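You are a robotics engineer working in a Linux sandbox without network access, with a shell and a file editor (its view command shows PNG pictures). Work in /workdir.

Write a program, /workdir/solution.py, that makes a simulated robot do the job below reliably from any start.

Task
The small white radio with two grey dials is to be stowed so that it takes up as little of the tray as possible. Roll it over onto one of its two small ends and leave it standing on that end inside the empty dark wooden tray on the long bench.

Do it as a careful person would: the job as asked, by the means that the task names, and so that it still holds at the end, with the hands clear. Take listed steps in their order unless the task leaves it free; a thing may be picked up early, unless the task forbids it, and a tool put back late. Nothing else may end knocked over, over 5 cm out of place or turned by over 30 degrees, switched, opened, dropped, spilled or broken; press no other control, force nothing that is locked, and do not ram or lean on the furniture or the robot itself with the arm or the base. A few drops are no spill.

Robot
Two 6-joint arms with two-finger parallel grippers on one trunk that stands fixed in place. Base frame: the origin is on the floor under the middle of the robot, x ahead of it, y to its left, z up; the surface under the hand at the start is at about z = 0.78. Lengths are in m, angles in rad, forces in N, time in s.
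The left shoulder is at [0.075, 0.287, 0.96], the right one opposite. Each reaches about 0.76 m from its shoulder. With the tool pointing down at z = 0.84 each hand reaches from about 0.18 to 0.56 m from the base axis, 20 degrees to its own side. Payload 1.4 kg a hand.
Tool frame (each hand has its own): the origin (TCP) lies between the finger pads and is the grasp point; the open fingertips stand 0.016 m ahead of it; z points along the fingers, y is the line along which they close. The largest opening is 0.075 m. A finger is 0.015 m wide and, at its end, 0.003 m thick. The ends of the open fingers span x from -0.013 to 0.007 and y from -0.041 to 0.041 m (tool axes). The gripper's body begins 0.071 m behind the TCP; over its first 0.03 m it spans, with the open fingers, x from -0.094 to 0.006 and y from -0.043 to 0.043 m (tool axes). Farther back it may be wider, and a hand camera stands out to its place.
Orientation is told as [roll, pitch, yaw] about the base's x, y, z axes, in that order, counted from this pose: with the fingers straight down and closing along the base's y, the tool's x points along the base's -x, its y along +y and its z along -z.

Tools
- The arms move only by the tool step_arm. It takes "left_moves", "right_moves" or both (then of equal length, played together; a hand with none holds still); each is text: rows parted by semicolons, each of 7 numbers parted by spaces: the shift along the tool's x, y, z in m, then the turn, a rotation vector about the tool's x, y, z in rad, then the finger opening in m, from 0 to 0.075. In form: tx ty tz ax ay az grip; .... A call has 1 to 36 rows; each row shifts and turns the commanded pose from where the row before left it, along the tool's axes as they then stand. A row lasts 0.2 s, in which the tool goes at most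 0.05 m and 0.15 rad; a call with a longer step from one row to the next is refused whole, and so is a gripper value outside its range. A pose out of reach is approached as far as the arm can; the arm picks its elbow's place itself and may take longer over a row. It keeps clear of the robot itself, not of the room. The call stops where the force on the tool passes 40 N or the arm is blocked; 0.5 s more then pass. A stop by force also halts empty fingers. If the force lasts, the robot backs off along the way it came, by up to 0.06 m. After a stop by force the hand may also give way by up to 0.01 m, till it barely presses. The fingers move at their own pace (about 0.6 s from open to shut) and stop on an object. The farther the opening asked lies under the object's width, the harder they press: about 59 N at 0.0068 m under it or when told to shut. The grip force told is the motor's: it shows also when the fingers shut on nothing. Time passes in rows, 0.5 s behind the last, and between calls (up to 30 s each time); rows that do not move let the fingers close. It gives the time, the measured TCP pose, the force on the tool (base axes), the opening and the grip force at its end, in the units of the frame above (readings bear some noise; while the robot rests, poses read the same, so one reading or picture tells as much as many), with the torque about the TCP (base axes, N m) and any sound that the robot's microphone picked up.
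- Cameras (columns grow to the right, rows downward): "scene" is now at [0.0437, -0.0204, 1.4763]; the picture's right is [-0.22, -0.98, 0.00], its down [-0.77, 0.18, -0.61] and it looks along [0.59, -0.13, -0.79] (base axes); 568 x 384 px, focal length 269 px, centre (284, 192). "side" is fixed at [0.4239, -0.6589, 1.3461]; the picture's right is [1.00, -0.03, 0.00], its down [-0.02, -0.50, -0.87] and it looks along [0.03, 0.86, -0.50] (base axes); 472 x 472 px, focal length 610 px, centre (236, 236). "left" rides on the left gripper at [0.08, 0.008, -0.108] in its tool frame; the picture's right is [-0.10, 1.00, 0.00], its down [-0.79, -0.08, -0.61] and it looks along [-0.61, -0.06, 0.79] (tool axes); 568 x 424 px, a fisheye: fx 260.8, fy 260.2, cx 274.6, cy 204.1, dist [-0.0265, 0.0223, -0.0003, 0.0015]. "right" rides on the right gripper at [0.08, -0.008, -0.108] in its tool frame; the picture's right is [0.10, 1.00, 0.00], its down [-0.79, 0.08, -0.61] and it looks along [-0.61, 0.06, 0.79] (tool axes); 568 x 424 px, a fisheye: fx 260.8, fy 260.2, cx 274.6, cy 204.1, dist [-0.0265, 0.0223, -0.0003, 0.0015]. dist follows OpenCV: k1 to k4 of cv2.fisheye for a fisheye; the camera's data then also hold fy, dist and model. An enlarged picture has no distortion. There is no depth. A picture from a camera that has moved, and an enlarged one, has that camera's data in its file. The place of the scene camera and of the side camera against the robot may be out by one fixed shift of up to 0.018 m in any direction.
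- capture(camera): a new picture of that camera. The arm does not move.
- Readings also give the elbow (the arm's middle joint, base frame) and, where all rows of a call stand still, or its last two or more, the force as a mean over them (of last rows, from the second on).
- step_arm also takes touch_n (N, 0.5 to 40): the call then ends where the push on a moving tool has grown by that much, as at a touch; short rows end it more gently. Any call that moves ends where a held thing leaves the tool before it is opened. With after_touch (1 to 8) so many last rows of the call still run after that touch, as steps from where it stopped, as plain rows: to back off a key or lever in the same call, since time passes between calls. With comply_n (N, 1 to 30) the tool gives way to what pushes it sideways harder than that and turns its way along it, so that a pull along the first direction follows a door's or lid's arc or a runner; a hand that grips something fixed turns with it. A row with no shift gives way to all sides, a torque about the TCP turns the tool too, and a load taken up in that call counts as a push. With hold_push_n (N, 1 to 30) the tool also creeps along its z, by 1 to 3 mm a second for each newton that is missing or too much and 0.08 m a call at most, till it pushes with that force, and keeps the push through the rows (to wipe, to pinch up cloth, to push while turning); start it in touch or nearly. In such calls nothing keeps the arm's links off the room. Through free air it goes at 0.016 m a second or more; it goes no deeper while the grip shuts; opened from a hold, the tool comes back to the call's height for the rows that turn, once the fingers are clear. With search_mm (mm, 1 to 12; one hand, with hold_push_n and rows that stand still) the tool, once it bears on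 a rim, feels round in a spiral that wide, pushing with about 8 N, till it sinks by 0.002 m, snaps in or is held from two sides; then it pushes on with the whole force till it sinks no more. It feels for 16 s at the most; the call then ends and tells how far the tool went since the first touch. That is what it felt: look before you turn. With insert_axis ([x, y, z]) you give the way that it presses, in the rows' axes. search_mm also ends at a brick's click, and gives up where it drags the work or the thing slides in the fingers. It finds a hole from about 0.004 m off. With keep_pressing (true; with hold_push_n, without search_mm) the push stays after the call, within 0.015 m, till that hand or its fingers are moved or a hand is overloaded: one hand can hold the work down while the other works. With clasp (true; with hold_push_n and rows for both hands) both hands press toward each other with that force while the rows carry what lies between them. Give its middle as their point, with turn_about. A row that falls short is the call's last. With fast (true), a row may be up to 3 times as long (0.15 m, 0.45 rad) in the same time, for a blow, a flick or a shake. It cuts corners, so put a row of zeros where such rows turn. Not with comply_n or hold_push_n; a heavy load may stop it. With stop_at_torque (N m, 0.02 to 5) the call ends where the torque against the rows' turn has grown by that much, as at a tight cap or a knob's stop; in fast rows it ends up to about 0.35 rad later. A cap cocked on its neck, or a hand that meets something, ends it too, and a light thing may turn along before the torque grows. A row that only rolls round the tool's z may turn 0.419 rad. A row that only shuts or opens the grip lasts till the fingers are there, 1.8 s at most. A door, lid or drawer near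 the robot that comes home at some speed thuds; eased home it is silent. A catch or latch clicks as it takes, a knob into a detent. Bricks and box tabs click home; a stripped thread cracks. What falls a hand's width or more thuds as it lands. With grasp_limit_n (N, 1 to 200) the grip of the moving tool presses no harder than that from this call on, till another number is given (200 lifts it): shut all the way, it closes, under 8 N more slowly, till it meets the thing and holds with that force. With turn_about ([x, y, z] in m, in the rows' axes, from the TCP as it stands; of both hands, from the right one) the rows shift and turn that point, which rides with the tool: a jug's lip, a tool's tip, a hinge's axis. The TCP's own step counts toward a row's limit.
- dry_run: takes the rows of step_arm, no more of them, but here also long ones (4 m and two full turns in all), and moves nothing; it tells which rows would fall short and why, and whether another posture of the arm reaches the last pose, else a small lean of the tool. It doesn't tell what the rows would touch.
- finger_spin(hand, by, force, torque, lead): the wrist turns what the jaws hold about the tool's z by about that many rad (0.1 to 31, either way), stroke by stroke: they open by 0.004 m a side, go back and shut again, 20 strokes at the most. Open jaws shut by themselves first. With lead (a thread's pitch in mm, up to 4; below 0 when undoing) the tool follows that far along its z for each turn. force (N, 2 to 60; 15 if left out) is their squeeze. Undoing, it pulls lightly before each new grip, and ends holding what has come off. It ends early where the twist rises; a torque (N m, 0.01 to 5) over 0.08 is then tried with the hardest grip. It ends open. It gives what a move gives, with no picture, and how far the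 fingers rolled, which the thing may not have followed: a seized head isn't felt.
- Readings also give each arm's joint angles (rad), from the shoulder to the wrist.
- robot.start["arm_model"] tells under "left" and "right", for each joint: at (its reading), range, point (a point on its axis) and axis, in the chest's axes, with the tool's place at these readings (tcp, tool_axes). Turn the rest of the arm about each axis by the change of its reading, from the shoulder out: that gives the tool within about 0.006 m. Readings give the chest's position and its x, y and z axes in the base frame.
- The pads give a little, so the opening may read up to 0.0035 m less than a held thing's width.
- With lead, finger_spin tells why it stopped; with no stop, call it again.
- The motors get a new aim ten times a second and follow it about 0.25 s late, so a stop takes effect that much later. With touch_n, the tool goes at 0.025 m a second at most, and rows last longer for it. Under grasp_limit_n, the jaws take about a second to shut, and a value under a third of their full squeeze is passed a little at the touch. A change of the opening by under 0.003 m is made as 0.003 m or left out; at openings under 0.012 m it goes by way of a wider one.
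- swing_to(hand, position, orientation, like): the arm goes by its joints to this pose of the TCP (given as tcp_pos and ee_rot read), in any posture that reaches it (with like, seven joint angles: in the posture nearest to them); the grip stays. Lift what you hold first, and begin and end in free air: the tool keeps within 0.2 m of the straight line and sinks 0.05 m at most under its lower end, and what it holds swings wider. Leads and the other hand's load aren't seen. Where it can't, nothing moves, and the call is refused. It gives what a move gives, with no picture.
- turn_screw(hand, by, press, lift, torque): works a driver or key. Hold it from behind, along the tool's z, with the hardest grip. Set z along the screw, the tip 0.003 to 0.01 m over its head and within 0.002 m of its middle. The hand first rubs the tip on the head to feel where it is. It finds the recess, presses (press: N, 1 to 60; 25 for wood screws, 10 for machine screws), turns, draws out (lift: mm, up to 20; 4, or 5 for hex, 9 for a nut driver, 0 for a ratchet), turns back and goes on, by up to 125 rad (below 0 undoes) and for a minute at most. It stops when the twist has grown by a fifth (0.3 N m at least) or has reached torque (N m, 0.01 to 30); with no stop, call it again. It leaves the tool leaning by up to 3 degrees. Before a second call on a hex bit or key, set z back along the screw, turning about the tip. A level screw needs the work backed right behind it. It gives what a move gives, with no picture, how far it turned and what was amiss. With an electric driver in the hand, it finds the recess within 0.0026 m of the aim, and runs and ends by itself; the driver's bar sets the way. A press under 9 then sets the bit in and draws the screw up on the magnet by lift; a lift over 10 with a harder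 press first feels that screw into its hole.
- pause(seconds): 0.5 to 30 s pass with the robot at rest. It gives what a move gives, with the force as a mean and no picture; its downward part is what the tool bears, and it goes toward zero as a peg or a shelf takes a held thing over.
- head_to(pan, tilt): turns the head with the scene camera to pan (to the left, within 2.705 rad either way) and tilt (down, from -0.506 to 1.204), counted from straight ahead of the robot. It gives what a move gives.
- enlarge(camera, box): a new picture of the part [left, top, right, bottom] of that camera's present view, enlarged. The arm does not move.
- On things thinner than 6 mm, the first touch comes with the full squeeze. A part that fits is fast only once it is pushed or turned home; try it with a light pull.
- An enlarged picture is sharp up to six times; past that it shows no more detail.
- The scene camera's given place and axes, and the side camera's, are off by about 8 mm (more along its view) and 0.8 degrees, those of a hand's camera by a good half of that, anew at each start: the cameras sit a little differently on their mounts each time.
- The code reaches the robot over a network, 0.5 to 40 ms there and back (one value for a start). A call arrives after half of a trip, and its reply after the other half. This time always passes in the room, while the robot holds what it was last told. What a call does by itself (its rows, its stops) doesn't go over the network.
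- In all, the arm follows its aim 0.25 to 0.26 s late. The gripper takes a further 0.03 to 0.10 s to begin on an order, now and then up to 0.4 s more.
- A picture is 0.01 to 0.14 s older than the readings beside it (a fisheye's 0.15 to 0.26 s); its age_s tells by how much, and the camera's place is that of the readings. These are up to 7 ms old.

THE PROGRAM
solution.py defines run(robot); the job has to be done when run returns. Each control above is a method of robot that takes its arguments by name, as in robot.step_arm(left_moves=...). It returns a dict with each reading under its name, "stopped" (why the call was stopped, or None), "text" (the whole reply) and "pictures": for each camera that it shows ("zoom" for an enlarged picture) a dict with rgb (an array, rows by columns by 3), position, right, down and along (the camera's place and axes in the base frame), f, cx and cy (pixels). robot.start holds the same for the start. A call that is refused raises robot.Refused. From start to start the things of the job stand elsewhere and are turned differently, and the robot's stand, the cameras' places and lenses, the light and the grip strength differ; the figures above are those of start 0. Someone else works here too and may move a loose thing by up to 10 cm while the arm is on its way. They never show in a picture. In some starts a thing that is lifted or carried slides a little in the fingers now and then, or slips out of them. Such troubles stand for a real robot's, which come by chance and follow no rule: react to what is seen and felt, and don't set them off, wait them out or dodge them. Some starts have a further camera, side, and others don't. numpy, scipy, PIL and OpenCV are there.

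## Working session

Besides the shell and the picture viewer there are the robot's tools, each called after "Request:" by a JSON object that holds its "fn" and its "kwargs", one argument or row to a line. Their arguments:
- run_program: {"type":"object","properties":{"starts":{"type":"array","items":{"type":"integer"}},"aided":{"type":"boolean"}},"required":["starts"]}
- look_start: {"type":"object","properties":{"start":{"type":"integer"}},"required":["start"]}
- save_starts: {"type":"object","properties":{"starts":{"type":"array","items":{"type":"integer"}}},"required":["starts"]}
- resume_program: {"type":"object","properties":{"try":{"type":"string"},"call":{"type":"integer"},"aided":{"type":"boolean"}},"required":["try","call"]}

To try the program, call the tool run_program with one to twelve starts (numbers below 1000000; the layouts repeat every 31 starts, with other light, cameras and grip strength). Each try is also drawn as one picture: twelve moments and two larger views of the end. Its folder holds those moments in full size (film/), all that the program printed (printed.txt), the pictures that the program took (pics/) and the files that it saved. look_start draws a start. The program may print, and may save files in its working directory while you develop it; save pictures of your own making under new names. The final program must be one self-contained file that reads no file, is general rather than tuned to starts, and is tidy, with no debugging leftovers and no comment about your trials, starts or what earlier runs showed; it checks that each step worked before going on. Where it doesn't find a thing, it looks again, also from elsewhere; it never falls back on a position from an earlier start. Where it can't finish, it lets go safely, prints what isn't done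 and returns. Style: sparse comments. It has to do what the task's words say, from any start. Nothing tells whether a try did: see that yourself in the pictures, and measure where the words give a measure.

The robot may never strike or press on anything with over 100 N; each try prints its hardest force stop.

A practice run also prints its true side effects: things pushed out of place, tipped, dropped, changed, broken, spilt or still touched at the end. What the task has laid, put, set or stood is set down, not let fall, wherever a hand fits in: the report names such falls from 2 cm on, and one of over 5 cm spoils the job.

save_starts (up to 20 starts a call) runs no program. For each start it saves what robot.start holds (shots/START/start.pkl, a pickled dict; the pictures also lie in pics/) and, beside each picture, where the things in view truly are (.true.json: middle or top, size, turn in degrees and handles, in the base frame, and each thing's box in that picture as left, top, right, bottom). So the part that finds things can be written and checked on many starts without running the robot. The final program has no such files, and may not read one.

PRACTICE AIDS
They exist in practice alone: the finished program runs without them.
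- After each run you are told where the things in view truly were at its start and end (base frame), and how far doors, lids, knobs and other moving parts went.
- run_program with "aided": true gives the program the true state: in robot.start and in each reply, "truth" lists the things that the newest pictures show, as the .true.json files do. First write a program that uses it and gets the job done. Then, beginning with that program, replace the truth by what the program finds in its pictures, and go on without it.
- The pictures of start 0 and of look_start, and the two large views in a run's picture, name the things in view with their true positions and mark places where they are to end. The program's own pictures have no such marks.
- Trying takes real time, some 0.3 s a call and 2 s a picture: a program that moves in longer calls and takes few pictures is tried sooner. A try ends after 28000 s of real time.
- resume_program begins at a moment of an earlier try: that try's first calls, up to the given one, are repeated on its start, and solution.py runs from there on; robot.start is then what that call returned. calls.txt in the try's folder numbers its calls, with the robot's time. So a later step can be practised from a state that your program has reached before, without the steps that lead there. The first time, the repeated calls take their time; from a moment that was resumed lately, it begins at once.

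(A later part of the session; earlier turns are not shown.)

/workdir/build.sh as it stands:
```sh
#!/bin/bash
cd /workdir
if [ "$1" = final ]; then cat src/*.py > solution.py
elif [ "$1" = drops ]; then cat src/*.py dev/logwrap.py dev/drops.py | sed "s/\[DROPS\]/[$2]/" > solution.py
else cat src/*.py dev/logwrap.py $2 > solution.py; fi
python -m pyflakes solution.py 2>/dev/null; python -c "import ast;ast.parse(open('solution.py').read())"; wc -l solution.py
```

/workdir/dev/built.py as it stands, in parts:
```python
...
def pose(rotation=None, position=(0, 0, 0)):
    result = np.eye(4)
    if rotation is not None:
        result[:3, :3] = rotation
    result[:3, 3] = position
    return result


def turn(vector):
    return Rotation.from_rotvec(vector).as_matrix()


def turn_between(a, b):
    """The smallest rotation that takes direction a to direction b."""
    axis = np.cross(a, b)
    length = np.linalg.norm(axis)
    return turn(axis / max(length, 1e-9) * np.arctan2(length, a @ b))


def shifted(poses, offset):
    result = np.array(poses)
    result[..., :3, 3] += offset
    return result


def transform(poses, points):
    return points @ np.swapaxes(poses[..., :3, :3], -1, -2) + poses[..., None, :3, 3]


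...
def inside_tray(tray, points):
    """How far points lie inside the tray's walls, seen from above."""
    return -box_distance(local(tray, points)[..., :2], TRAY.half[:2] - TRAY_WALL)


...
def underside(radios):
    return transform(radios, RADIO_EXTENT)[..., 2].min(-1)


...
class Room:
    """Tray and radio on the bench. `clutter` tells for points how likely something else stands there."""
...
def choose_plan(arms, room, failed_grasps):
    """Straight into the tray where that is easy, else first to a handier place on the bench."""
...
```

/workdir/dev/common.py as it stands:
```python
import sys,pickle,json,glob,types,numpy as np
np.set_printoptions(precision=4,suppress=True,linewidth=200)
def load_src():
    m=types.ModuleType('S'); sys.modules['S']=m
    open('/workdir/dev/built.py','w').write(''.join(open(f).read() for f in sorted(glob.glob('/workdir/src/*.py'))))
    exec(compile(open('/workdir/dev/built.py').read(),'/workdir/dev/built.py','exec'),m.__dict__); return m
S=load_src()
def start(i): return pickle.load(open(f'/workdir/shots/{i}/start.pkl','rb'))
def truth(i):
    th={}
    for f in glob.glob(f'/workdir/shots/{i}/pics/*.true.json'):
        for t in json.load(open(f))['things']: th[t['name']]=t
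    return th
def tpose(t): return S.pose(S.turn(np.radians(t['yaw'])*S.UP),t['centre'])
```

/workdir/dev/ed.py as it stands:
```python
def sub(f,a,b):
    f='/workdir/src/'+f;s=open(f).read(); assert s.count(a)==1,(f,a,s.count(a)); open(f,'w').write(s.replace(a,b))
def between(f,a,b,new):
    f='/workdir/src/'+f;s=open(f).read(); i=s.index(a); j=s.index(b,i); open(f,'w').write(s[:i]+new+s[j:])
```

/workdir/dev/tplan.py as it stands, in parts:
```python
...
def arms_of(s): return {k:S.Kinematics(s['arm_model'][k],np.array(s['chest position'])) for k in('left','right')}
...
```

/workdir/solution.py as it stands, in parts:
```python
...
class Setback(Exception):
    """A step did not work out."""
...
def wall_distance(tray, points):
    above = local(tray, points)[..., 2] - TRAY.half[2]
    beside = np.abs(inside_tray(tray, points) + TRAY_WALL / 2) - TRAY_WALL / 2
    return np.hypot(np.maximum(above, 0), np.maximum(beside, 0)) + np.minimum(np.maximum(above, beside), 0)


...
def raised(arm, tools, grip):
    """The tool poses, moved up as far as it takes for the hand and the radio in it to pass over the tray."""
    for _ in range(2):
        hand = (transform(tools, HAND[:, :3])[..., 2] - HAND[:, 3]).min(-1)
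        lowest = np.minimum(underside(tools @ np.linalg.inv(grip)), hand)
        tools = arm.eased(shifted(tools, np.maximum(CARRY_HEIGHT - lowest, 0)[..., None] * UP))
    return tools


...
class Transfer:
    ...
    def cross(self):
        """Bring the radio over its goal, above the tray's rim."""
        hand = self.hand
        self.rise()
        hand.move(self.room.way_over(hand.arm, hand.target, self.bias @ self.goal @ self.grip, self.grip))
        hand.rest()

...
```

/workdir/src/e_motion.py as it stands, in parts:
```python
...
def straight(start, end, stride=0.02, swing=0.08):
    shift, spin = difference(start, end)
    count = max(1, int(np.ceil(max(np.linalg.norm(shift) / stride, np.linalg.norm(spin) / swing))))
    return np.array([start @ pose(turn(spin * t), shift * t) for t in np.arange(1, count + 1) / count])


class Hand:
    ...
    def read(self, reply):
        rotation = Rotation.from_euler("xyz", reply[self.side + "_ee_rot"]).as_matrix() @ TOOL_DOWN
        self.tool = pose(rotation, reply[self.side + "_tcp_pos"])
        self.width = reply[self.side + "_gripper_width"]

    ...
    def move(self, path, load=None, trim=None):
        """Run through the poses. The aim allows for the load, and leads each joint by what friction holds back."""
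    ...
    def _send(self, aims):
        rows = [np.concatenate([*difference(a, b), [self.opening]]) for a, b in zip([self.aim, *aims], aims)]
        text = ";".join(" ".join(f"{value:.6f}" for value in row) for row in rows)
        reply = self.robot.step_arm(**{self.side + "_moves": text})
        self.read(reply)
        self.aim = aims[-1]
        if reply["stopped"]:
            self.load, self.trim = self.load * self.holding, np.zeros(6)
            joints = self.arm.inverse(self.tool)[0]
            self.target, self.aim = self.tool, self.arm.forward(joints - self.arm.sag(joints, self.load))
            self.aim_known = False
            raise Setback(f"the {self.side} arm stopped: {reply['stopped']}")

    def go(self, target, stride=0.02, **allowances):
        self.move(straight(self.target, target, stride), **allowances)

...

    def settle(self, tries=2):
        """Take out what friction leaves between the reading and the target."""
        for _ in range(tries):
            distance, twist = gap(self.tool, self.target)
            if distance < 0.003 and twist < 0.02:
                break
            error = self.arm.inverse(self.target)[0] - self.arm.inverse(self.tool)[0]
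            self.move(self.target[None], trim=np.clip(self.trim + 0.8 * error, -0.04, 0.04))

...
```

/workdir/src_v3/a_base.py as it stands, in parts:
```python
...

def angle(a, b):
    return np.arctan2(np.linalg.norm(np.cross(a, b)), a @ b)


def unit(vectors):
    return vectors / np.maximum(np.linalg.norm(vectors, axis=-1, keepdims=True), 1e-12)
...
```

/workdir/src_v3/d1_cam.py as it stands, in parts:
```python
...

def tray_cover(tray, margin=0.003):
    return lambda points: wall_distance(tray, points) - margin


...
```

Request:
{"fn": "run_program", "kwargs": {
  "starts": [43,44,45,46,47,48,49,50,51,52,53,54],
  "aided": true
}}

```text
start 43: the program ran to its end; ended at 75 s after 39 calls; force stops 0; side effects: none; picture: runs/031_start43/film.png
truly, at the start (base frame, m): battery radio middle [0.466, -0.134, 0.815], turned 145.0 degrees; wooden desk tray middle [0.332, 0.143, 0.807], turned 81.0 degrees; battery radio tuning dial middle [0.441, -0.112, 0.858], turned to 0.0 degrees (shut 0.0, open 270.0); battery radio volume dial middle [0.495, -0.15, 0.858], turned to 0.0 degrees (shut 0.0, open 240.0); visitor badge middle [0.46, -0.33, 0.78], turned -87.0 degrees; taxi receipt middle [0.47, 0.33, 0.781], its own corners [[0.43, 0.362, 0.78], [0.425, 0.306, 0.78], [0.51, 0.298, 0.78], [0.515, 0.355, 0.78]], 100% lying open
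truly, at the end (base frame, m): battery radio middle [0.327, 0.121, 0.859], turned 103.0 degrees; wooden desk tray middle [0.332, 0.143, 0.807], turned 81.0 degrees; battery radio tuning dial middle [0.325, 0.165, 0.892], turned to 0.0 degrees (shut 0.0, open 270.0); postal scale tare key middle [0.452, -0.545, 0.81], slid to -0.0 (shut 0.0, open 0.002); visitor badge middle [0.46, -0.33, 0.78], turned -87.0 degrees; taxi receipt middle [0.47, 0.33, 0.781], its own corners [[0.43, 0.362, 0.78], [0.425, 0.306, 0.78], [0.51, 0.298, 0.78], [0.515, 0.355, 0.78]], 100% lying open; battery radio volume dial middle [0.325, 0.165, 0.826], turned to 0.0 degrees (shut 0.0, open 240.0); postal scale middle [0.53, -0.49, 0.799], turned -90.0 degrees
truly, parts that move: battery radio tuning dial turns from 0 (shut) to 270 (open) degrees: 0 at the start, 0 to 0 on the way, 0 at the end; battery radio volume dial turns from 0 (shut) to 240 (open) degrees: 0 at the start, 0 to 0 on the way, 0 at the end; plant leaf turns from -40 (shut) to 40 (open) degrees: -0.1 at the start, -0.1 to -0.1 on the way, -0.1 at the end; postal scale tare key slides from 0 (shut) to 2 (open) mm: -0 at the start, -0 to -0 on the way, -0 at the end
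Done: the radio stands on its end inside the tray.

start 44: the program ran to its end; ended at 75 s after 41 calls; force stops 0; side effects: none; picture: runs/031_start44/film.png
truly, at the start (base frame, m): battery radio middle [0.478, -0.107, 0.815], turned 5.0 degrees; wooden desk tray middle [0.355, 0.194, 0.807], turned -153.0 degrees; battery radio volume dial middle [0.445, -0.113, 0.858], turned to 0.0 degrees (shut 0.0, open 240.0); battery radio tuning dial middle [0.511, -0.107, 0.858], turned to 0.0 degrees (shut 0.0, open 270.0); visitor badge middle [0.51, -0.23, 0.78], turned -87.0 degrees; postal scale tare key middle [0.502, -0.445, 0.81], slid to -0.0 (shut 0.0, open 0.002); postal scale middle [0.58, -0.39, 0.799], turned -90.0 degrees
truly, at the end (base frame, m): battery radio middle [0.367, 0.18, 0.859], turned -74.0 degrees; wooden desk tray middle [0.355, 0.194, 0.807], turned -153.0 degrees; battery radio volume dial middle [0.36, 0.223, 0.892], turned to 0.0 degrees (shut 0.0, open 240.0); battery radio tuning dial middle [0.36, 0.223, 0.826], turned to 0.0 degrees (shut 0.0, open 270.0); postal scale tare key middle [0.502, -0.445, 0.81], slid to -0.0 (shut 0.0, open 0.002); taxi receipt middle [0.52, 0.43, 0.781], its own corners [[0.48, 0.462, 0.78], [0.475, 0.406, 0.78], [0.56, 0.398, 0.78], [0.565, 0.455, 0.78]], 100% lying open; postal scale middle [0.58, -0.39, 0.799], turned -90.0 degrees; visitor badge middle [0.51, -0.23, 0.78], turned -87.0 degrees; top bench drawer near the plant middle [0.438, 0.38, 0.64], slid to 0.0 (shut 0.0, open 0.39)
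truly, parts that move: battery radio volume dial turns from 0 (shut) to 240 (open) degrees: 0 at the start, 0 to 0 on the way, 0 at the end; battery radio tuning dial turns from 0 (shut) to 270 (open) degrees: 0 at the start, 0 to 0 on the way, 0 at the end; postal scale tare key slides from 0 (shut) to 2 (open) mm: -0 at the start, -0 to -0 on the way, -0 at the end; top bench drawer near the plant slides from 0 (shut) to 390 (open) mm: 0 at the start, 0 to 0 on the way, 0 at the end; label printer print key slides from 0 (shut) to 2 (open) mm: -0 at the start, -0 to -0 on the way, -0 at the end; middle bench drawer near the plant slides from 0 (shut) to 390 (open) mm: 0 at the start, 0 to 0 on the way, 0 at the end
Done: the radio stands on its end inside the tray.

start 45: the program ran to its end; ended at 76 s after 40 calls; force stops 0; side effects: none; picture: runs/031_start45/film.png
truly, at the start (base frame, m): battery radio middle [0.537, -0.196, 0.815], turned -150.0 degrees; wooden desk tray middle [0.379, 0.111, 0.807], turned 176.0 degrees; battery radio tuning dial middle [0.507, -0.21, 0.858], turned to -0.0 degrees (shut 0.0, open 270.0); battery radio volume dial middle [0.564, -0.177, 0.858], turned to -0.0 degrees (shut 0.0, open 240.0); visitor badge middle [0.51, -0.33, 0.78], turned -87.0 degrees; postal scale tare key middle [0.502, -0.545, 0.81], slid to -0.0 (shut 0.0, open 0.002); postal scale middle [0.58, -0.49, 0.799], turned -90.0 degrees; taxi receipt middle [0.52, 0.33, 0.781], its own corners [[0.48, 0.362, 0.78], [0.475, 0.305, 0.78], [0.56, 0.298, 0.78], [0.565, 0.355, 0.78]], 100% lying open
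truly, at the end (base frame, m): battery radio middle [0.38, 0.11, 0.859], turned 178.0 degrees; wooden desk tray middle [0.379, 0.111, 0.807], turned 176.0 degrees; postal scale tare key middle [0.502, -0.545, 0.81], slid to -0.0 (shut 0.0, open 0.002); battery radio tuning dial middle [0.337, 0.113, 0.892], turned to 0.0 degrees (shut 0.0, open 270.0); visitor badge middle [0.51, -0.33, 0.78], turned -87.0 degrees; taxi receipt middle [0.52, 0.33, 0.781], its own corners [[0.48, 0.362, 0.78], [0.475, 0.305, 0.78], [0.56, 0.298, 0.78], [0.565, 0.355, 0.78]], 100% lying open; battery radio volume dial middle [0.337, 0.113, 0.826], turned to 0.0 degrees (shut 0.0, open 240.0); postal scale middle [0.58, -0.49, 0.799], turned -90.0 degrees; top bench drawer near the plant middle [0.438, 0.28, 0.64], slid to 0.0 (shut 0.0, open 0.39)
truly, parts that move: battery radio tuning dial turns from 0 (shut) to 270 (open) degrees: -0 at the start, -0 to -0 on the way, 0 at the end; battery radio volume dial turns from 0 (shut) to 240 (open) degrees: -0 at the start, -0 to -0 on the way, 0 at the end; postal scale tare key slides from 0 (shut) to 2 (open) mm: -0 at the start, -0 to -0 on the way, -0 at the end; plant leaf turns from -40 (shut) to 40 (open) degrees: -0.1 at the start, -0.1 to -0.1 on the way, -0.1 at the end; top bench drawer near the plant slides from 0 (shut) to 390 (open) mm: 0 at the start, 0 to 0 on the way, 0 at the end; label printer print key slides from 0 (shut) to 2 (open) mm: -0 at the start, -0 to -0 on the way, -0 at the end; label printer lid turns from 0 (shut) to 95 (open) degrees: -0 at the start, -0 to -0 on the way, -0 at the end; middle bench drawer near the plant slides from 0 (shut) to 390 (open) mm: 0 at the start, 0 to 0 on the way, 0 at the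 end
Done: the radio stands on its end inside the tray.

start 46: the program ran to its end; ended at 78 s after 39 calls; force stops 0; side effects: none; picture: runs/031_start46/film.png
truly, at the start (base frame, m): battery radio middle [0.552, -0.102, 0.815], turned -174.0 degrees; wooden desk tray middle [0.371, 0.176, 0.807], turned 167.0 degrees; postal scale tare key middle [0.502, -0.495, 0.81], slid to -0.0 (shut 0.0, open 0.002); battery radio tuning dial middle [0.519, -0.102, 0.858], turned to -0.0 degrees (shut 0.0, open 270.0); postal scale middle [0.58, -0.44, 0.799], turned -90.0 degrees; visitor badge middle [0.51, -0.28, 0.78], turned -87.0 degrees; battery radio volume dial middle [0.585, -0.095, 0.858], turned to -0.0 degrees (shut 0.0, open 240.0)
truly, at the end (base frame, m): battery radio middle [0.373, 0.181, 0.859], turned -135.0 degrees; wooden desk tray middle [0.371, 0.176, 0.807], turned 167.0 degrees; battery radio tuning dial middle [0.342, 0.15, 0.892], turned to 0.0 degrees (shut 0.0, open 270.0); postal scale tare key middle [0.502, -0.495, 0.81], slid to -0.0 (shut 0.0, open 0.002); battery radio volume dial middle [0.342, 0.15, 0.826], turned to 0.0 degrees (shut 0.0, open 240.0); taxi receipt middle [0.52, 0.38, 0.781], its own corners [[0.48, 0.412, 0.78], [0.475, 0.356, 0.78], [0.56, 0.348, 0.78], [0.565, 0.405, 0.78]], 100% lying open; visitor badge middle [0.51, -0.28, 0.78], turned -87.0 degrees; postal scale middle [0.58, -0.44, 0.799], turned -90.0 degrees; top bench drawer near the plant middle [0.438, 0.33, 0.64], slid to 0.0 (shut 0.0, open 0.39)
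truly, parts that move: postal scale tare key slides from 0 (shut) to 2 (open) mm: -0 at the start, -0 to -0 on the way, -0 at the end; battery radio tuning dial turns from 0 (shut) to 270 (open) degrees: -0 at the start, -0 to -0 on the way, 0 at the end; battery radio volume dial turns from 0 (shut) to 240 (open) degrees: -0 at the start, -0 to -0 on the way, 0 at the end; top bench drawer near the plant slides from 0 (shut) to 390 (open) mm: 0 at the start, 0 to 0 on the way, 0 at the end; label printer print key slides from 0 (shut) to 2 (open) mm: -0 at the start, -0 to -0 on the way, -0 at the end; two-hole punch lever turns from 0 (shut) to 50 (open) degrees: -0 at the start, -0 to -0 on the way, -0 at the end; middle bench drawer near the plant slides from 0 (shut) to 390 (open) mm: 0 at the start, 0 to 0 on the way, 0 at the end
Done: the radio stands on its end inside the tray.

start 47: the program ran to its end; ended at 80 s after 41 calls; force stops 0; side effects: none; picture: runs/031_start47/film.png
truly, at the start (base frame, m): battery radio middle [0.511, -0.185, 0.815], turned 118.0 degrees; wooden desk tray middle [0.392, 0.102, 0.807], turned 157.0 degrees; postal scale tare key middle [0.502, -0.545, 0.81], slid to -0.0 (shut 0.0, open 0.002); battery radio tuning dial middle [0.498, -0.154, 0.858], turned to -0.0 degrees (shut 0.0, open 270.0); visitor badge middle [0.51, -0.33, 0.78], turned -87.0 degrees; postal scale middle [0.58, -0.49, 0.799], turned -90.0 degrees; battery radio volume dial middle [0.529, -0.213, 0.858], turned to -0.0 degrees (shut 0.0, open 240.0); taxi receipt middle [0.52, 0.33, 0.781], its own corners [[0.48, 0.362, 0.78], [0.475, 0.306, 0.78], [0.56, 0.298, 0.78], [0.565, 0.355, 0.78]], 100% lying open
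truly, at the end (base frame, m): battery radio middle [0.428, 0.058, 0.859], turned -138.0 degrees; wooden desk tray middle [0.392, 0.102, 0.807], turned 157.0 degrees; postal scale tare key middle [0.502, -0.545, 0.81], slid to -0.0 (shut 0.0, open 0.002); visitor badge middle [0.51, -0.33, 0.78], turned -87.0 degrees; taxi receipt middle [0.52, 0.33, 0.781], its own corners [[0.48, 0.362, 0.78], [0.475, 0.306, 0.78], [0.56, 0.298, 0.78], [0.565, 0.355, 0.78]], 100% lying open; postal scale middle [0.58, -0.49, 0.799], turned -90.0 degrees; battery radio tuning dial middle [0.386, 0.07, 0.892], turned to 0.0 degrees (shut 0.0, open 270.0); battery radio volume dial middle [0.386, 0.07, 0.826], turned to 0.0 degrees (shut 0.0, open 240.0); top bench drawer near the plant middle [0.438, 0.28, 0.64], slid to 0.0 (shut 0.0, open 0.39)
truly, parts that move: postal scale tare key slides from 0 (shut) to 2 (open) mm: -0 at the start, -0 to -0 on the way, -0 at the end; battery radio tuning dial turns from 0 (shut) to 270 (open) degrees: -0 at the start, -0 to -0 on the way, 0 at the end; battery radio volume dial turns from 0 (shut) to 240 (open) degrees: -0 at the start, -0 to -0 on the way, 0 at the end; plant leaf turns from -40 (shut) to 40 (open) degrees: -0.1 at the start, -0.1 to -0.1 on the way, -0.1 at the end; top bench drawer near the plant slides from 0 (shut) to 390 (open) mm: 0 at the start, 0 to 0 on the way, 0 at the end; label printer print key slides from 0 (shut) to 2 (open) mm: -0 at the start, -0 to -0 on the way, -0 at the end; middle bench drawer near the plant slides from 0 (shut) to 390 (open) mm: 0 at the start, 0 to 0 on the way, 0 at the end
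Done: the radio stands on its end inside the tray.

start 48: the program ran to its end; ended at 78 s after 40 calls; force stops 0; side effects: none; picture: runs/031_start48/film.png
truly, at the start (base frame, m): battery radio middle [0.468, -0.14, 0.815], turned -1.0 degrees; wooden desk tray middle [0.383, 0.143, 0.807], turned -152.0 degrees; battery radio volume dial middle [0.435, -0.142, 0.858], turned to -0.0 degrees (shut 0.0, open 240.0); postal scale tare key middle [0.502, -0.495, 0.81], slid to -0.0 (shut 0.0, open 0.002); battery radio tuning dial middle [0.501, -0.144, 0.858], turned to -0.0 degrees (shut 0.0, open 270.0); postal scale middle [0.58, -0.44, 0.799], turned -90.0 degrees; visitor badge middle [0.51, -0.28, 0.78], turned -87.0 degrees
truly, at the end (base frame, m): battery radio middle [0.407, 0.154, 0.859], turned 40.0 degrees; wooden desk tray middle [0.383, 0.143, 0.807], turned -152.0 degrees; postal scale tare key middle [0.502, -0.495, 0.81], slid to -0.0 (shut 0.0, open 0.002); battery radio volume dial middle [0.372, 0.129, 0.892], turned to 0.0 degrees (shut 0.0, open 240.0); taxi receipt middle [0.52, 0.38, 0.781], its own corners [[0.48, 0.412, 0.78], [0.475, 0.356, 0.78], [0.56, 0.348, 0.78], [0.565, 0.405, 0.78]], 100% lying open; battery radio tuning dial middle [0.372, 0.129, 0.826], turned to 0.0 degrees (shut 0.0, open 270.0); visitor badge middle [0.51, -0.28, 0.78], turned -87.0 degrees; postal scale middle [0.58, -0.44, 0.799], turned -90.0 degrees; top bench drawer near the plant middle [0.438, 0.33, 0.64], slid to 0.0 (shut 0.0, open 0.39)
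truly, parts that move: battery radio volume dial turns from 0 (shut) to 240 (open) degrees: -0 at the start, -0 to -0 on the way, 0 at the end; postal scale tare key slides from 0 (shut) to 2 (open) mm: -0 at the start, -0 to -0 on the way, -0 at the end; battery radio tuning dial turns from 0 (shut) to 270 (open) degrees: -0 at the start, -0 to -0 on the way, 0 at the end; top bench drawer near the plant slides from 0 (shut) to 390 (open) mm: 0 at the start, 0 to 0 on the way, 0 at the end; middle bench drawer near the plant slides from 0 (shut) to 390 (open) mm: 0 at the start, 0 to 0 on the way, 0 at the end
Done: the radio stands on its end inside the tray.

start 49: the program ran to its end; ended at 78 s after 39 calls; force stops 0; side effects: none; picture: runs/031_start49/film.png
truly, at the start (base frame, m): battery radio middle [0.484, -0.126, 0.815], turned 90.0 degrees; wooden desk tray middle [0.37, 0.179, 0.807], turned -108.0 degrees; postal scale tare key middle [0.502, -0.495, 0.81], slid to -0.0 (shut 0.0, open 0.002); battery radio tuning dial middle [0.487, -0.093, 0.858], turned to 0.0 degrees (shut 0.0, open 270.0); battery radio volume dial middle [0.487, -0.159, 0.858], turned to 0.0 degrees (shut 0.0, open 240.0); postal scale middle [0.58, -0.44, 0.799], turned -90.0 degrees; visitor badge middle [0.51, -0.28, 0.78], turned -87.0 degrees
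truly, at the end (base frame, m): battery radio middle [0.328, 0.143, 0.859], turned 81.0 degrees; wooden desk tray middle [0.37, 0.179, 0.807], turned -108.0 degrees; postal scale tare key middle [0.502, -0.495, 0.81], slid to -0.0 (shut 0.0, open 0.002); taxi receipt middle [0.52, 0.38, 0.781], its own corners [[0.48, 0.412, 0.78], [0.475, 0.356, 0.78], [0.56, 0.348, 0.78], [0.565, 0.405, 0.78]], 100% lying open; battery radio volume dial middle [0.347, 0.104, 0.892], turned to 0.0 degrees (shut 0.0, open 240.0); visitor badge middle [0.51, -0.28, 0.78], turned -87.0 degrees; battery radio tuning dial middle [0.347, 0.104, 0.826], turned to 0.0 degrees (shut 0.0, open 270.0); postal scale middle [0.58, -0.44, 0.799], turned -90.0 degrees; top bench drawer near the plant middle [0.438, 0.33, 0.64], slid to 0.0 (shut 0.0, open 0.39)
truly, parts that move: postal scale tare key slides from 0 (shut) to 2 (open) mm: -0 at the start, -0 to -0 on the way, -0 at the end; battery radio tuning dial turns from 0 (shut) to 270 (open) degrees: 0 at the start, 0 to 0 on the way, 0 at the end; battery radio volume dial turns from 0 (shut) to 240 (open) degrees: 0 at the start, 0 to 0 on the way, 0 at the end; top bench drawer near the plant slides from 0 (shut) to 390 (open) mm: 0 at the start, 0 to 0 on the way, 0 at the end; label printer print key slides from 0 (shut) to 2 (open) mm: -0 at the start, -0 to -0 on the way, -0 at the end; label printer lid turns from 0 (shut) to 95 (open) degrees: -0 at the start, -0 to -0 on the way, -0 at the end
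Done: the radio stands on its end inside the tray.

start 50: the program ran to its end; ended at 73 s after 39 calls; force stops 0; side effects: none; picture: runs/031_start50/film.png
truly, at the start (base frame, m): battery radio middle [0.542, -0.13, 0.815], turned 148.0 degrees; wooden desk tray middle [0.385, 0.125, 0.807], turned -18.0 degrees; postal scale tare key middle [0.502, -0.495, 0.81], slid to -0.0 (shut 0.0, open 0.002); battery radio tuning dial middle [0.516, -0.11, 0.858], turned to -0.0 degrees (shut 0.0, open 270.0); postal scale middle [0.58, -0.44, 0.799], turned -90.0 degrees; visitor badge middle [0.51, -0.28, 0.78], turned -87.0 degrees; battery radio volume dial middle [0.572, -0.145, 0.858], turned to -0.0 degrees (shut 0.0, open 240.0)
truly, at the end (base frame, m): battery radio middle [0.365, 0.15, 0.859], turned -63.0 degrees; wooden desk tray middle [0.385, 0.125, 0.807], turned -18.0 degrees; postal scale tare key middle [0.502, -0.495, 0.81], slid to -0.0 (shut 0.0, open 0.002); taxi receipt middle [0.52, 0.38, 0.781], its own corners [[0.48, 0.412, 0.78], [0.475, 0.356, 0.78], [0.56, 0.348, 0.78], [0.565, 0.405, 0.78]], 100% lying open; battery radio tuning dial middle [0.389, 0.113, 0.892], turned to 0.0 degrees (shut 0.0, open 270.0); visitor badge middle [0.51, -0.28, 0.78], turned -87.0 degrees; battery radio volume dial middle [0.389, 0.113, 0.826], turned to 0.0 degrees (shut 0.0, open 240.0); postal scale middle [0.58, -0.44, 0.799], turned -90.0 degrees; top bench drawer near the plant middle [0.438, 0.33, 0.64], slid to 0.0 (shut 0.0, open 0.39)
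truly, parts that move: postal scale tare key slides from 0 (shut) to 2 (open) mm: -0 at the start, -0 to -0 on the way, -0 at the end; battery radio tuning dial turns from 0 (shut) to 270 (open) degrees: -0 at the start, -0 to -0 on the way, 0 at the end; battery radio volume dial turns from 0 (shut) to 240 (open) degrees: -0 at the start, -0 to -0 on the way, 0 at the end; top bench drawer near the plant slides from 0 (shut) to 390 (open) mm: 0 at the start, 0 to 0 on the way, 0 at the end; label printer print key slides from 0 (shut) to 2 (open) mm: -0 at the start, -0 to -0 on the way, -0 at the end
Done: the radio stands on its end inside the tray.

start 51: the program ran to its end; ended at 74 s after 42 calls; force stops 0; side effects: none; picture: runs/031_start51/film.png
truly, at the start (base frame, m): battery radio middle [0.62, -0.182, 0.815], turned 149.0 degrees; wooden desk tray middle [0.459, 0.079, 0.807], turned -160.0 degrees; battery radio tuning dial middle [0.593, -0.162, 0.858], turned to 0.0 degrees (shut 0.0, open 270.0); visitor badge middle [0.56, -0.33, 0.78], turned -87.0 degrees; battery radio volume dial middle [0.65, -0.196, 0.858], turned to 0.0 degrees (shut 0.0, open 240.0)
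truly, at the end (base frame, m): battery radio middle [0.428, 0.092, 0.859], turned -92.0 degrees; wooden desk tray middle [0.459, 0.079, 0.807], turned -160.0 degrees; postal scale tare key middle [0.552, -0.545, 0.81], slid to -0.0 (shut 0.0, open 0.002); visitor badge middle [0.56, -0.33, 0.78], turned -87.0 degrees; taxi receipt middle [0.57, 0.33, 0.781], its own corners [[0.53, 0.362, 0.78], [0.525, 0.306, 0.78], [0.61, 0.298, 0.78], [0.615, 0.355, 0.78]], 100% lying open; plant leaf middle [0.25, 0.831, 0.917], turned to -0.1 degrees (shut -40.0, open 40.0); battery radio tuning dial middle [0.446, 0.052, 0.892], turned to 0.0 degrees (shut 0.0, open 270.0); postal scale middle [0.63, -0.49, 0.799], turned -90.0 degrees; battery radio volume dial middle [0.446, 0.052, 0.826], turned to 0.0 degrees (shut 0.0, open 240.0)
truly, parts that move: battery radio tuning dial turns from 0 (shut) to 270 (open) degrees: 0 at the start, 0 to 0 on the way, 0 at the end; battery radio volume dial turns from 0 (shut) to 240 (open) degrees: 0 at the start, 0 to 0 on the way, 0 at the end; plant leaf turns from -40 (shut) to 40 (open) degrees: -0.1 at the start, -0.1 to -0.1 on the way, -0.1 at the end; postal scale tare key slides from 0 (shut) to 2 (open) mm: -0 at the start, -0 to -0 on the way, -0 at the end; label printer print key slides from 0 (shut) to 2 (open) mm: -0 at the start, -0 to -0 on the way, -0 at the end; label printer lid turns from 0 (shut) to 95 (open) degrees: -0 at the start, -0 to -0 on the way, -0 at the end; two-hole punch lever turns from 0 (shut) to 50 (open) degrees: -0 at the start, -0 to -0 on the way, -0 at the end; top bench drawer near the plant slides from 0 (shut) to 390 (open) mm: 0 at the start, 0 to 0 on the way, 0 at the end
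Done: the radio stands on its end inside the tray.

start 52: the program ran to its end; ended at 98 s after 52 calls; force stops 0; side effects: none; picture: runs/031_start52/film.png
truly, at the start (base frame, m): battery radio middle [0.558, -0.148, 0.815], turned 17.0 degrees; wooden desk tray middle [0.381, 0.074, 0.807], turned -94.0 degrees; battery radio volume dial middle [0.527, -0.16, 0.858], turned to 0.0 degrees (shut 0.0, open 240.0); taxi receipt middle [0.52, 0.33, 0.781], its own corners [[0.48, 0.362, 0.78], [0.475, 0.306, 0.78], [0.56, 0.298, 0.78], [0.565, 0.355, 0.78]], 100% lying open; battery radio tuning dial middle [0.59, -0.141, 0.858], turned to 0.0 degrees (shut 0.0, open 270.0); visitor badge middle [0.51, -0.33, 0.78], turned -87.0 degrees; top bench drawer near the plant middle [0.438, 0.28, 0.64], slid to 0.0 (shut 0.0, open 0.39)
truly, at the end (base frame, m): battery radio middle [0.379, 0.075, 0.859], turned -16.0 degrees; wooden desk tray middle [0.381, 0.074, 0.807], turned -94.0 degrees; postal scale tare key middle [0.502, -0.545, 0.81], slid to -0.0 (shut 0.0, open 0.002); visitor badge middle [0.51, -0.33, 0.78], turned -87.0 degrees; taxi receipt middle [0.52, 0.33, 0.781], its own corners [[0.48, 0.362, 0.78], [0.475, 0.306, 0.78], [0.56, 0.298, 0.78], [0.565, 0.355, 0.78]], 100% lying open; battery radio volume dial middle [0.337, 0.086, 0.892], turned to 0.0 degrees (shut 0.0, open 240.0); postal scale middle [0.58, -0.49, 0.799], turned -90.0 degrees; battery radio tuning dial middle [0.337, 0.086, 0.826], turned to 0.0 degrees (shut 0.0, open 270.0); top bench drawer near the plant middle [0.438, 0.28, 0.64], slid to 0.0 (shut 0.0, open 0.39)
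truly, parts that move: battery radio volume dial turns from 0 (shut) to 240 (open) degrees: 0 at the start, 0 to 0 on the way, 0 at the end; battery radio tuning dial turns from 0 (shut) to 270 (open) degrees: 0 at the start, 0 to 0 on the way, 0 at the end; top bench drawer near the plant slides from 0 (shut) to 390 (open) mm: 0 at the start, 0 to 0 on the way, 0 at the end; postal scale tare key slides from 0 (shut) to 2 (open) mm: -0 at the start, -0 to -0 on the way, -0 at the end; label printer print key slides from 0 (shut) to 2 (open) mm: -0 at the start, -0 to -0 on the way, -0 at the end; label printer lid turns from 0 (shut) to 95 (open) degrees: -0 at the start, -0 to -0 on the way, -0 at the end; two-hole punch lever turns from 0 (shut) to 50 (open) degrees: -0 at the start, -0 to -0 on the way, -0 at the end; plant leaf turns from -40 (shut) to 40 (open) degrees: -0.1 at the start, -0.1 to -0.1 on the way, -0.1 at the end
Setback: the radio is no longer where it was.
Done: the radio stands on its end inside the tray.

start 53: the program ran to its end; ended at 76 s after 43 calls; force stops 0; side effects: none; picture: runs/031_start53/film.png
truly, at the start (base frame, m): battery radio middle [0.506, -0.188, 0.815], turned 176.0 degrees; wooden desk tray middle [0.352, 0.194, 0.807], turned -90.0 degrees; postal scale tare key middle [0.452, -0.495, 0.81], slid to -0.0 (shut 0.0, open 0.002); postal scale middle [0.53, -0.44, 0.799], turned -90.0 degrees; battery radio tuning dial middle [0.473, -0.183, 0.858], turned to 0.0 degrees (shut 0.0, open 270.0); visitor badge middle [0.46, -0.28, 0.78], turned -87.0 degrees; battery radio volume dial middle [0.539, -0.187, 0.858], turned to 0.0 degrees (shut 0.0, open 240.0); taxi receipt middle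 [0.47, 0.38, 0.781], its own corners [[0.43, 0.412, 0.78], [0.425, 0.356, 0.78], [0.51, 0.348, 0.78], [0.515, 0.405, 0.78]], 100% lying open
truly, at the end (base frame, m): battery radio middle [0.401, 0.144, 0.859], turned -118.0 degrees; wooden desk tray middle [0.352, 0.194, 0.807], turned -90.0 degrees; postal scale tare key middle [0.452, -0.495, 0.81], slid to -0.0 (shut 0.0, open 0.002); taxi receipt middle [0.47, 0.38, 0.781], its own corners [[0.43, 0.412, 0.78], [0.425, 0.356, 0.78], [0.51, 0.348, 0.78], [0.515, 0.405, 0.78]], 100% lying open; battery radio tuning dial middle [0.358, 0.149, 0.892], turned to 0.0 degrees (shut 0.0, open 270.0); visitor badge middle [0.46, -0.28, 0.78], turned -87.0 degrees; postal scale middle [0.53, -0.44, 0.799], turned -90.0 degrees; battery radio volume dial middle [0.358, 0.149, 0.826], turned to 0.0 degrees (shut 0.0, open 240.0)
truly, parts that move: postal scale tare key slides from 0 (shut) to 2 (open) mm: -0 at the start, -0 to -0 on the way, -0 at the end; battery radio tuning dial turns from 0 (shut) to 270 (open) degrees: 0 at the start, 0 to 0 on the way, 0 at the end; battery radio volume dial turns from 0 (shut) to 240 (open) degrees: 0 at the start, 0 to 0 on the way, 0 at the end; label printer print key slides from 0 (shut) to 2 (open) mm: -0 at the start, -0 to -0 on the way, -0 at the end; label printer lid turns from 0 (shut) to 95 (open) degrees: -0 at the start, -0 to -0 on the way, -0 at the end; heavy stapler lever turns from 0 (shut) to 50 (open) degrees: -0 at the start, -0 to -0 on the way, -0 at the end
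Done: the radio stands on its end inside the tray.

start 54: the program ran to its end; ended at 79 s after 43 calls; force stops 0; side effects: none; picture: runs/031_start54/film.png
truly, at the start (base frame, m): battery radio middle [0.587, -0.161, 0.815], turned -33.0 degrees; wooden desk tray middle [0.334, 0.038, 0.807], turned 173.0 degrees; battery radio volume dial middle [0.558, -0.146, 0.858], turned to -0.0 degrees (shut 0.0, open 240.0); visitor badge middle [0.51, -0.33, 0.78], turned -87.0 degrees; taxi receipt middle [0.52, 0.33, 0.781], its own corners [[0.48, 0.362, 0.78], [0.475, 0.305, 0.78], [0.56, 0.298, 0.78], [0.565, 0.355, 0.78]], 100% lying open; battery radio tuning dial middle [0.613, -0.181, 0.858], turned to -0.0 degrees (shut 0.0, open 270.0); top bench drawer near the plant middle [0.438, 0.28, 0.64], slid to 0.0 (shut 0.0, open 0.39); postal scale tare key middle [0.502, -0.545, 0.81], slid to -0.0 (shut 0.0, open 0.002); postal scale middle [0.58, -0.49, 0.799], turned -90.0 degrees
truly, at the end (base frame, m): battery radio middle [0.289, 0.089, 0.859], turned 29.0 degrees; wooden desk tray middle [0.334, 0.038, 0.807], turned 173.0 degrees; postal scale tare key middle [0.502, -0.545, 0.81], slid to -0.0 (shut 0.0, open 0.002); visitor badge middle [0.51, -0.33, 0.78], turned -87.0 degrees; taxi receipt middle [0.52, 0.33, 0.781], its own corners [[0.48, 0.362, 0.78], [0.475, 0.305, 0.78], [0.56, 0.298, 0.78], [0.565, 0.355, 0.78]], 100% lying open; postal scale middle [0.58, -0.49, 0.799], turned -90.0 degrees; battery radio volume dial middle [0.309, 0.05, 0.892], turned to 0.0 degrees (shut 0.0, open 240.0); plant leaf middle [0.2, 0.831, 0.917], turned to -0.1 degrees (shut -40.0, open 40.0); battery radio tuning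 dial middle [0.309, 0.05, 0.826], turned to 0.0 degrees (shut 0.0, open 270.0); top bench drawer near the plant middle [0.438, 0.28, 0.64], slid to 0.0 (shut 0.0, open 0.39)
truly, parts that move: battery radio volume dial turns from 0 (shut) to 240 (open) degrees: -0 at the start, -0 to -0 on the way, 0 at the end; battery radio tuning dial turns from 0 (shut) to 270 (open) degrees: -0 at the start, -0 to -0 on the way, 0 at the end; top bench drawer near the plant slides from 0 (shut) to 390 (open) mm: 0 at the start, 0 to 0 on the way, 0 at the end; postal scale tare key slides from 0 (shut) to 2 (open) mm: -0 at the start, -0 to -0 on the way, -0 at the end; plant leaf turns from -40 (shut) to 40 (open) degrees: -0.1 at the start, -0.1 to -0.1 on the way, -0.1 at the end; label printer print key slides from 0 (shut) to 2 (open) mm: -0 at the start, -0 to -0 on the way, -0 at the end; two-hole punch lever turns from 0 (shut) to 50 (open) degrees: -0 at the start, -0 to -0 on the way, -0 at the end; label printer lid turns from 0 (shut) to 95 (open) degrees: -0 at the start, -0 to -0 on the way, -0 at the end
Done: the radio stands on its end inside the tray.
```

```bash
cd /workdir/dev; cat > t43.py <<'E'
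from tplan import *
def case(a):
    i,k=a;rng=np.random.default_rng(i*100+k);s=start(i);t=truth(i);tray=tpose(t['wooden desk tray'])
    up=[(0,0,1),(0,1,0),(0,-1,0),(1,0,0)][k%4]
    for _ in range(1000):
        R=S.pose(S.turn(rng.uniform(0,6.28)*S.UP)@S.turn_between(np.array(up,float),S.UP),tray[:3,3]+[*rng.uniform(-.12,.12,2),0])
        R=S.shifted(R,(S.BENCH+S.TRAY_FLOOR-S.underside(R))*S.UP)
        w=S.inside_tray(tray,S.transform(R,S.RADIO_CORNERS)).min()
        if w>0: break
    room=S.Room(tray,R,lambda p:np.zeros(p.shape[:-1]));t0=time.time()
    try: P=S.choose_plan(arms_of(s),room,[])
    except S.Setback: P=None
    return i,k,w,P,R,time.time()-t0
if __name__=='__main__':
    with Pool(2) as P: res=P.map(case,[(i,k) for i in range(31) for k in range(4)],1)
    for k in range(4):
        r=[x for x in res if x[1]%4==k];print(k,'none',sum(x[3] is None for x in r),'of',len(r),'low ease',sum(x[3] is not None and x[3].ease<.3 for x in r),'relay',sum(x[3] is not None and abs(x[3].goal[2,0])<.9 for x in r),'walls of none',[round(x[2]*1000) for x in r if x[3] is None])
E
timeout 570 python t43.py
```

```text
0 none 1 of 31 low ease 1 relay 1 walls of none [3]
1 none 1 of 31 low ease 2 relay 3 walls of none [0]
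2 none 2 of 31 low ease 1 relay 23 walls of none [8, 6]
3 none 0 of 31 low ease 0 relay 0 walls of none []
```

```bash
cd /workdir/dev; python - <<'E'
from ed import *
sub('e_motion.py','''        reply = self.robot.step_arm(**{self.side + "_moves": text})
        self.read(reply)
''','''        try:
            reply = self.robot.step_arm(**{self.side + "_moves": text})
        except self.robot.Refused as refusal:
            self.target = self.tool
            raise Setback(f"the {self.side} arm refused to move: {refusal}") from refusal
        self.read(reply)
''')
E
cd ..; ./build.sh final; awk 'length>120' solution.py; python - <<'E'
import ast,re
src=open('/workdir/solution.py').read();t=ast.parse(src)
names=[]
for n in ast.walk(t):
    if isinstance(n,(ast.FunctionDef,ast.ClassDef)): names.append(n.name)
for n in t.body:
    if isinstance(n,ast.Assign): names+= [x.id for x in n.targets if isinstance(x,ast.Name)]
    if isinstance(n,ast.ClassDef):
        for m in n.body:
            if isinstance(m,ast.Assign): names+=[x.id for x in m.targets]
for k in sorted(set(names)):
    c=len(re.findall(r'\b'+k+r'\b',src))
    if c<2: print(k,c)
print([l for l in src.splitlines() if l.strip().startswith('#') and '----' not in l])
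print(re.findall(r'print\(.*',src)); print(re.findall(r'open\(|truth|pickle',src))
E
python -m pycodestyle --max-line-length=120 solution.py 2>&1 | head; python -m pyflakes solution.py
```

```text
1311 solution.py
angle 1
run 1
["# Rounded boxes. The radio's x runs along it, its y across its faces, its z toward the dials.", "# `grip` is the tool's pose in the radio's frame, `goal` the pose in which the radio is to be left.", '# A model is a list of convex parts; `brightness` tells if a part is lighter or darker than what is around it.', '# Per part, `seen` is the share of its outline that is in sight and `found` the share that lies on an edge.', '        # The camera sits a little to one side on its mount; the fingers in its picture show by how much.', "            # The tray stands on the bench, which shows by how much the camera's height is out."]
['print(f"Setback: {setback}.")', 'print("Done: the radio stands on its end inside the tray.")', 'print(f"Not done: the radio {state}, because {reason}.")']
[]
python3.13: No module named pycodestyle
python3.13: No module named pyflakes
```

```bash
cd /workdir/dev; grep -n "\bangle(" *.py | head -5; python - <<'E'
from ed import *
sub('a_base.py','''def angle(a, b):
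    return np.arctan2(np.linalg.norm(np.cross(a, b)), a @ b)


''','')
E
cd ..; ./build.sh final; cat > dev/lint.py <<'E'
import ast,builtins,symtable
src=open('/workdir/solution.py').read();t=ast.parse(src)
for f in ast.walk(t):
    if isinstance(f,ast.FunctionDef):
        st={n.id for n in ast.walk(f) if isinstance(n,ast.Name) and isinstance(n.ctx,ast.Store)}|{a.arg for a in f.args.args}
        ld={n.id for n in ast.walk(f) if isinstance(n,ast.Name) and isinstance(n.ctx,ast.Load)}
        u=st-ld-{'_','self'}
        if u: print('unused',f.name,u)
top=symtable.symtable(src,'s','exec');G={s.get_name() for s in top.get_symbols() if s.is_assigned() or s.is_imported() or s.is_namespace()}
def walk(tb):
    for s in tb.get_symbols():
        if s.is_global() and s.get_name() not in G and not hasattr(builtins,s.get_name()): print('undefined',tb.get_name(),s.get_name())
    for c in tb.get_children(): walk(c)
walk(top)
attrs_st={n.attr for n in ast.walk(t) if isinstance(n,ast.Attribute) and isinstance(n.ctx,ast.Store)}
attrs_ld={n.attr for n in ast.walk(t) if isinstance(n,ast.Attribute) and isinstance(n.ctx,ast.Load)}
print('attrs never read',attrs_st-attrs_ld)
calls={}
for n in ast.walk(t):
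    if isinstance(n,ast.Call):
        k=getattr(n.func,'id',getattr(n.func,'attr',None));calls.setdefault(k,[]).append(n)
for f in ast.walk(t):
    if isinstance(f,ast.FunctionDef) and f.args.defaults:
        a=[x.arg for x in f.args.args if x.arg!='self']
        for name in a[-len(f.args.defaults):]:
            i=a.index(name)
            if not any(len(c.args)>i or any(isinstance(x,ast.Starred) for x in c.args) or any(k.arg in(name,None) for k in c.keywords) for c in calls.get(f.name,[])): print('default never overridden',f.name,name)
E
python dev/lint.py; grep -n '"pale"\|"white"\|"wood"\|"finger"\|"neutral"\|"light"' solution.py | wc -l; grep -n allowances solution.py
```

```text
built.py:79:def angle(a, b):
1307 solution.py
attrs never read set()
default never overridden tray_cover margin
default never overridden settle tries
8
887:    def go(self, target, stride=0.02, **allowances):
888:        self.move(straight(self.target, target, stride), **allowances)
```

```bash
cd /workdir/dev; python - <<'E'
from ed import *
sub('d1_cam.py','''def tray_cover(tray, margin=0.003):
    return lambda points: wall_distance(tray, points) - margin
''','''def tray_cover(tray):
    return lambda points: wall_distance(tray, points) - 0.003
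''')
sub('e_motion.py','''    def settle(self, tries=2):''','''    def settle(self):''')
sub('e_motion.py','''        for _ in range(tries):''','''        for _ in range(2):''')
sub('e_motion.py','''    def go(self, target, stride=0.02, **allowances):
        self.move(straight(self.target, target, stride), **allowances)''','''    def go(self, target, stride=0.02, load=None):
        self.move(straight(self.target, target, stride), load)''')
E
cd ..; grep -n "\.go(" src/*.py; ./build.sh final; python dev/lint.py; cp solution.py solution_032.py
```

```text
src/g_job.py:75:            hand.go(hand.arm.eased(self.bias @ tool, margin=0.0), 0.005)
src/g_job.py:100:        hand.go(shifted(hand.target, 0.006 * UP), 0.002, load=RADIO_WEIGHT)
src/g_job.py:109:        hand.go(raised(hand.arm, hand.target, self.grip), 0.015, load=RADIO_WEIGHT)
src/g_job.py:206:        hand.go(hand.arm.eased(shifted(tool, 0.7 * HOVER * UP), margin=0.0), 0.01)
src/g_job.py:208:        hand.go(hand.arm.eased(tool, margin=0.0), 0.005)
src/g_job.py:211:            hand.go(shifted(hand.target, (underside(hand.tool @ radio) - underside(hand.target @ radio)) * UP), 0.004)
1307 solution.py
attrs never read set()
```

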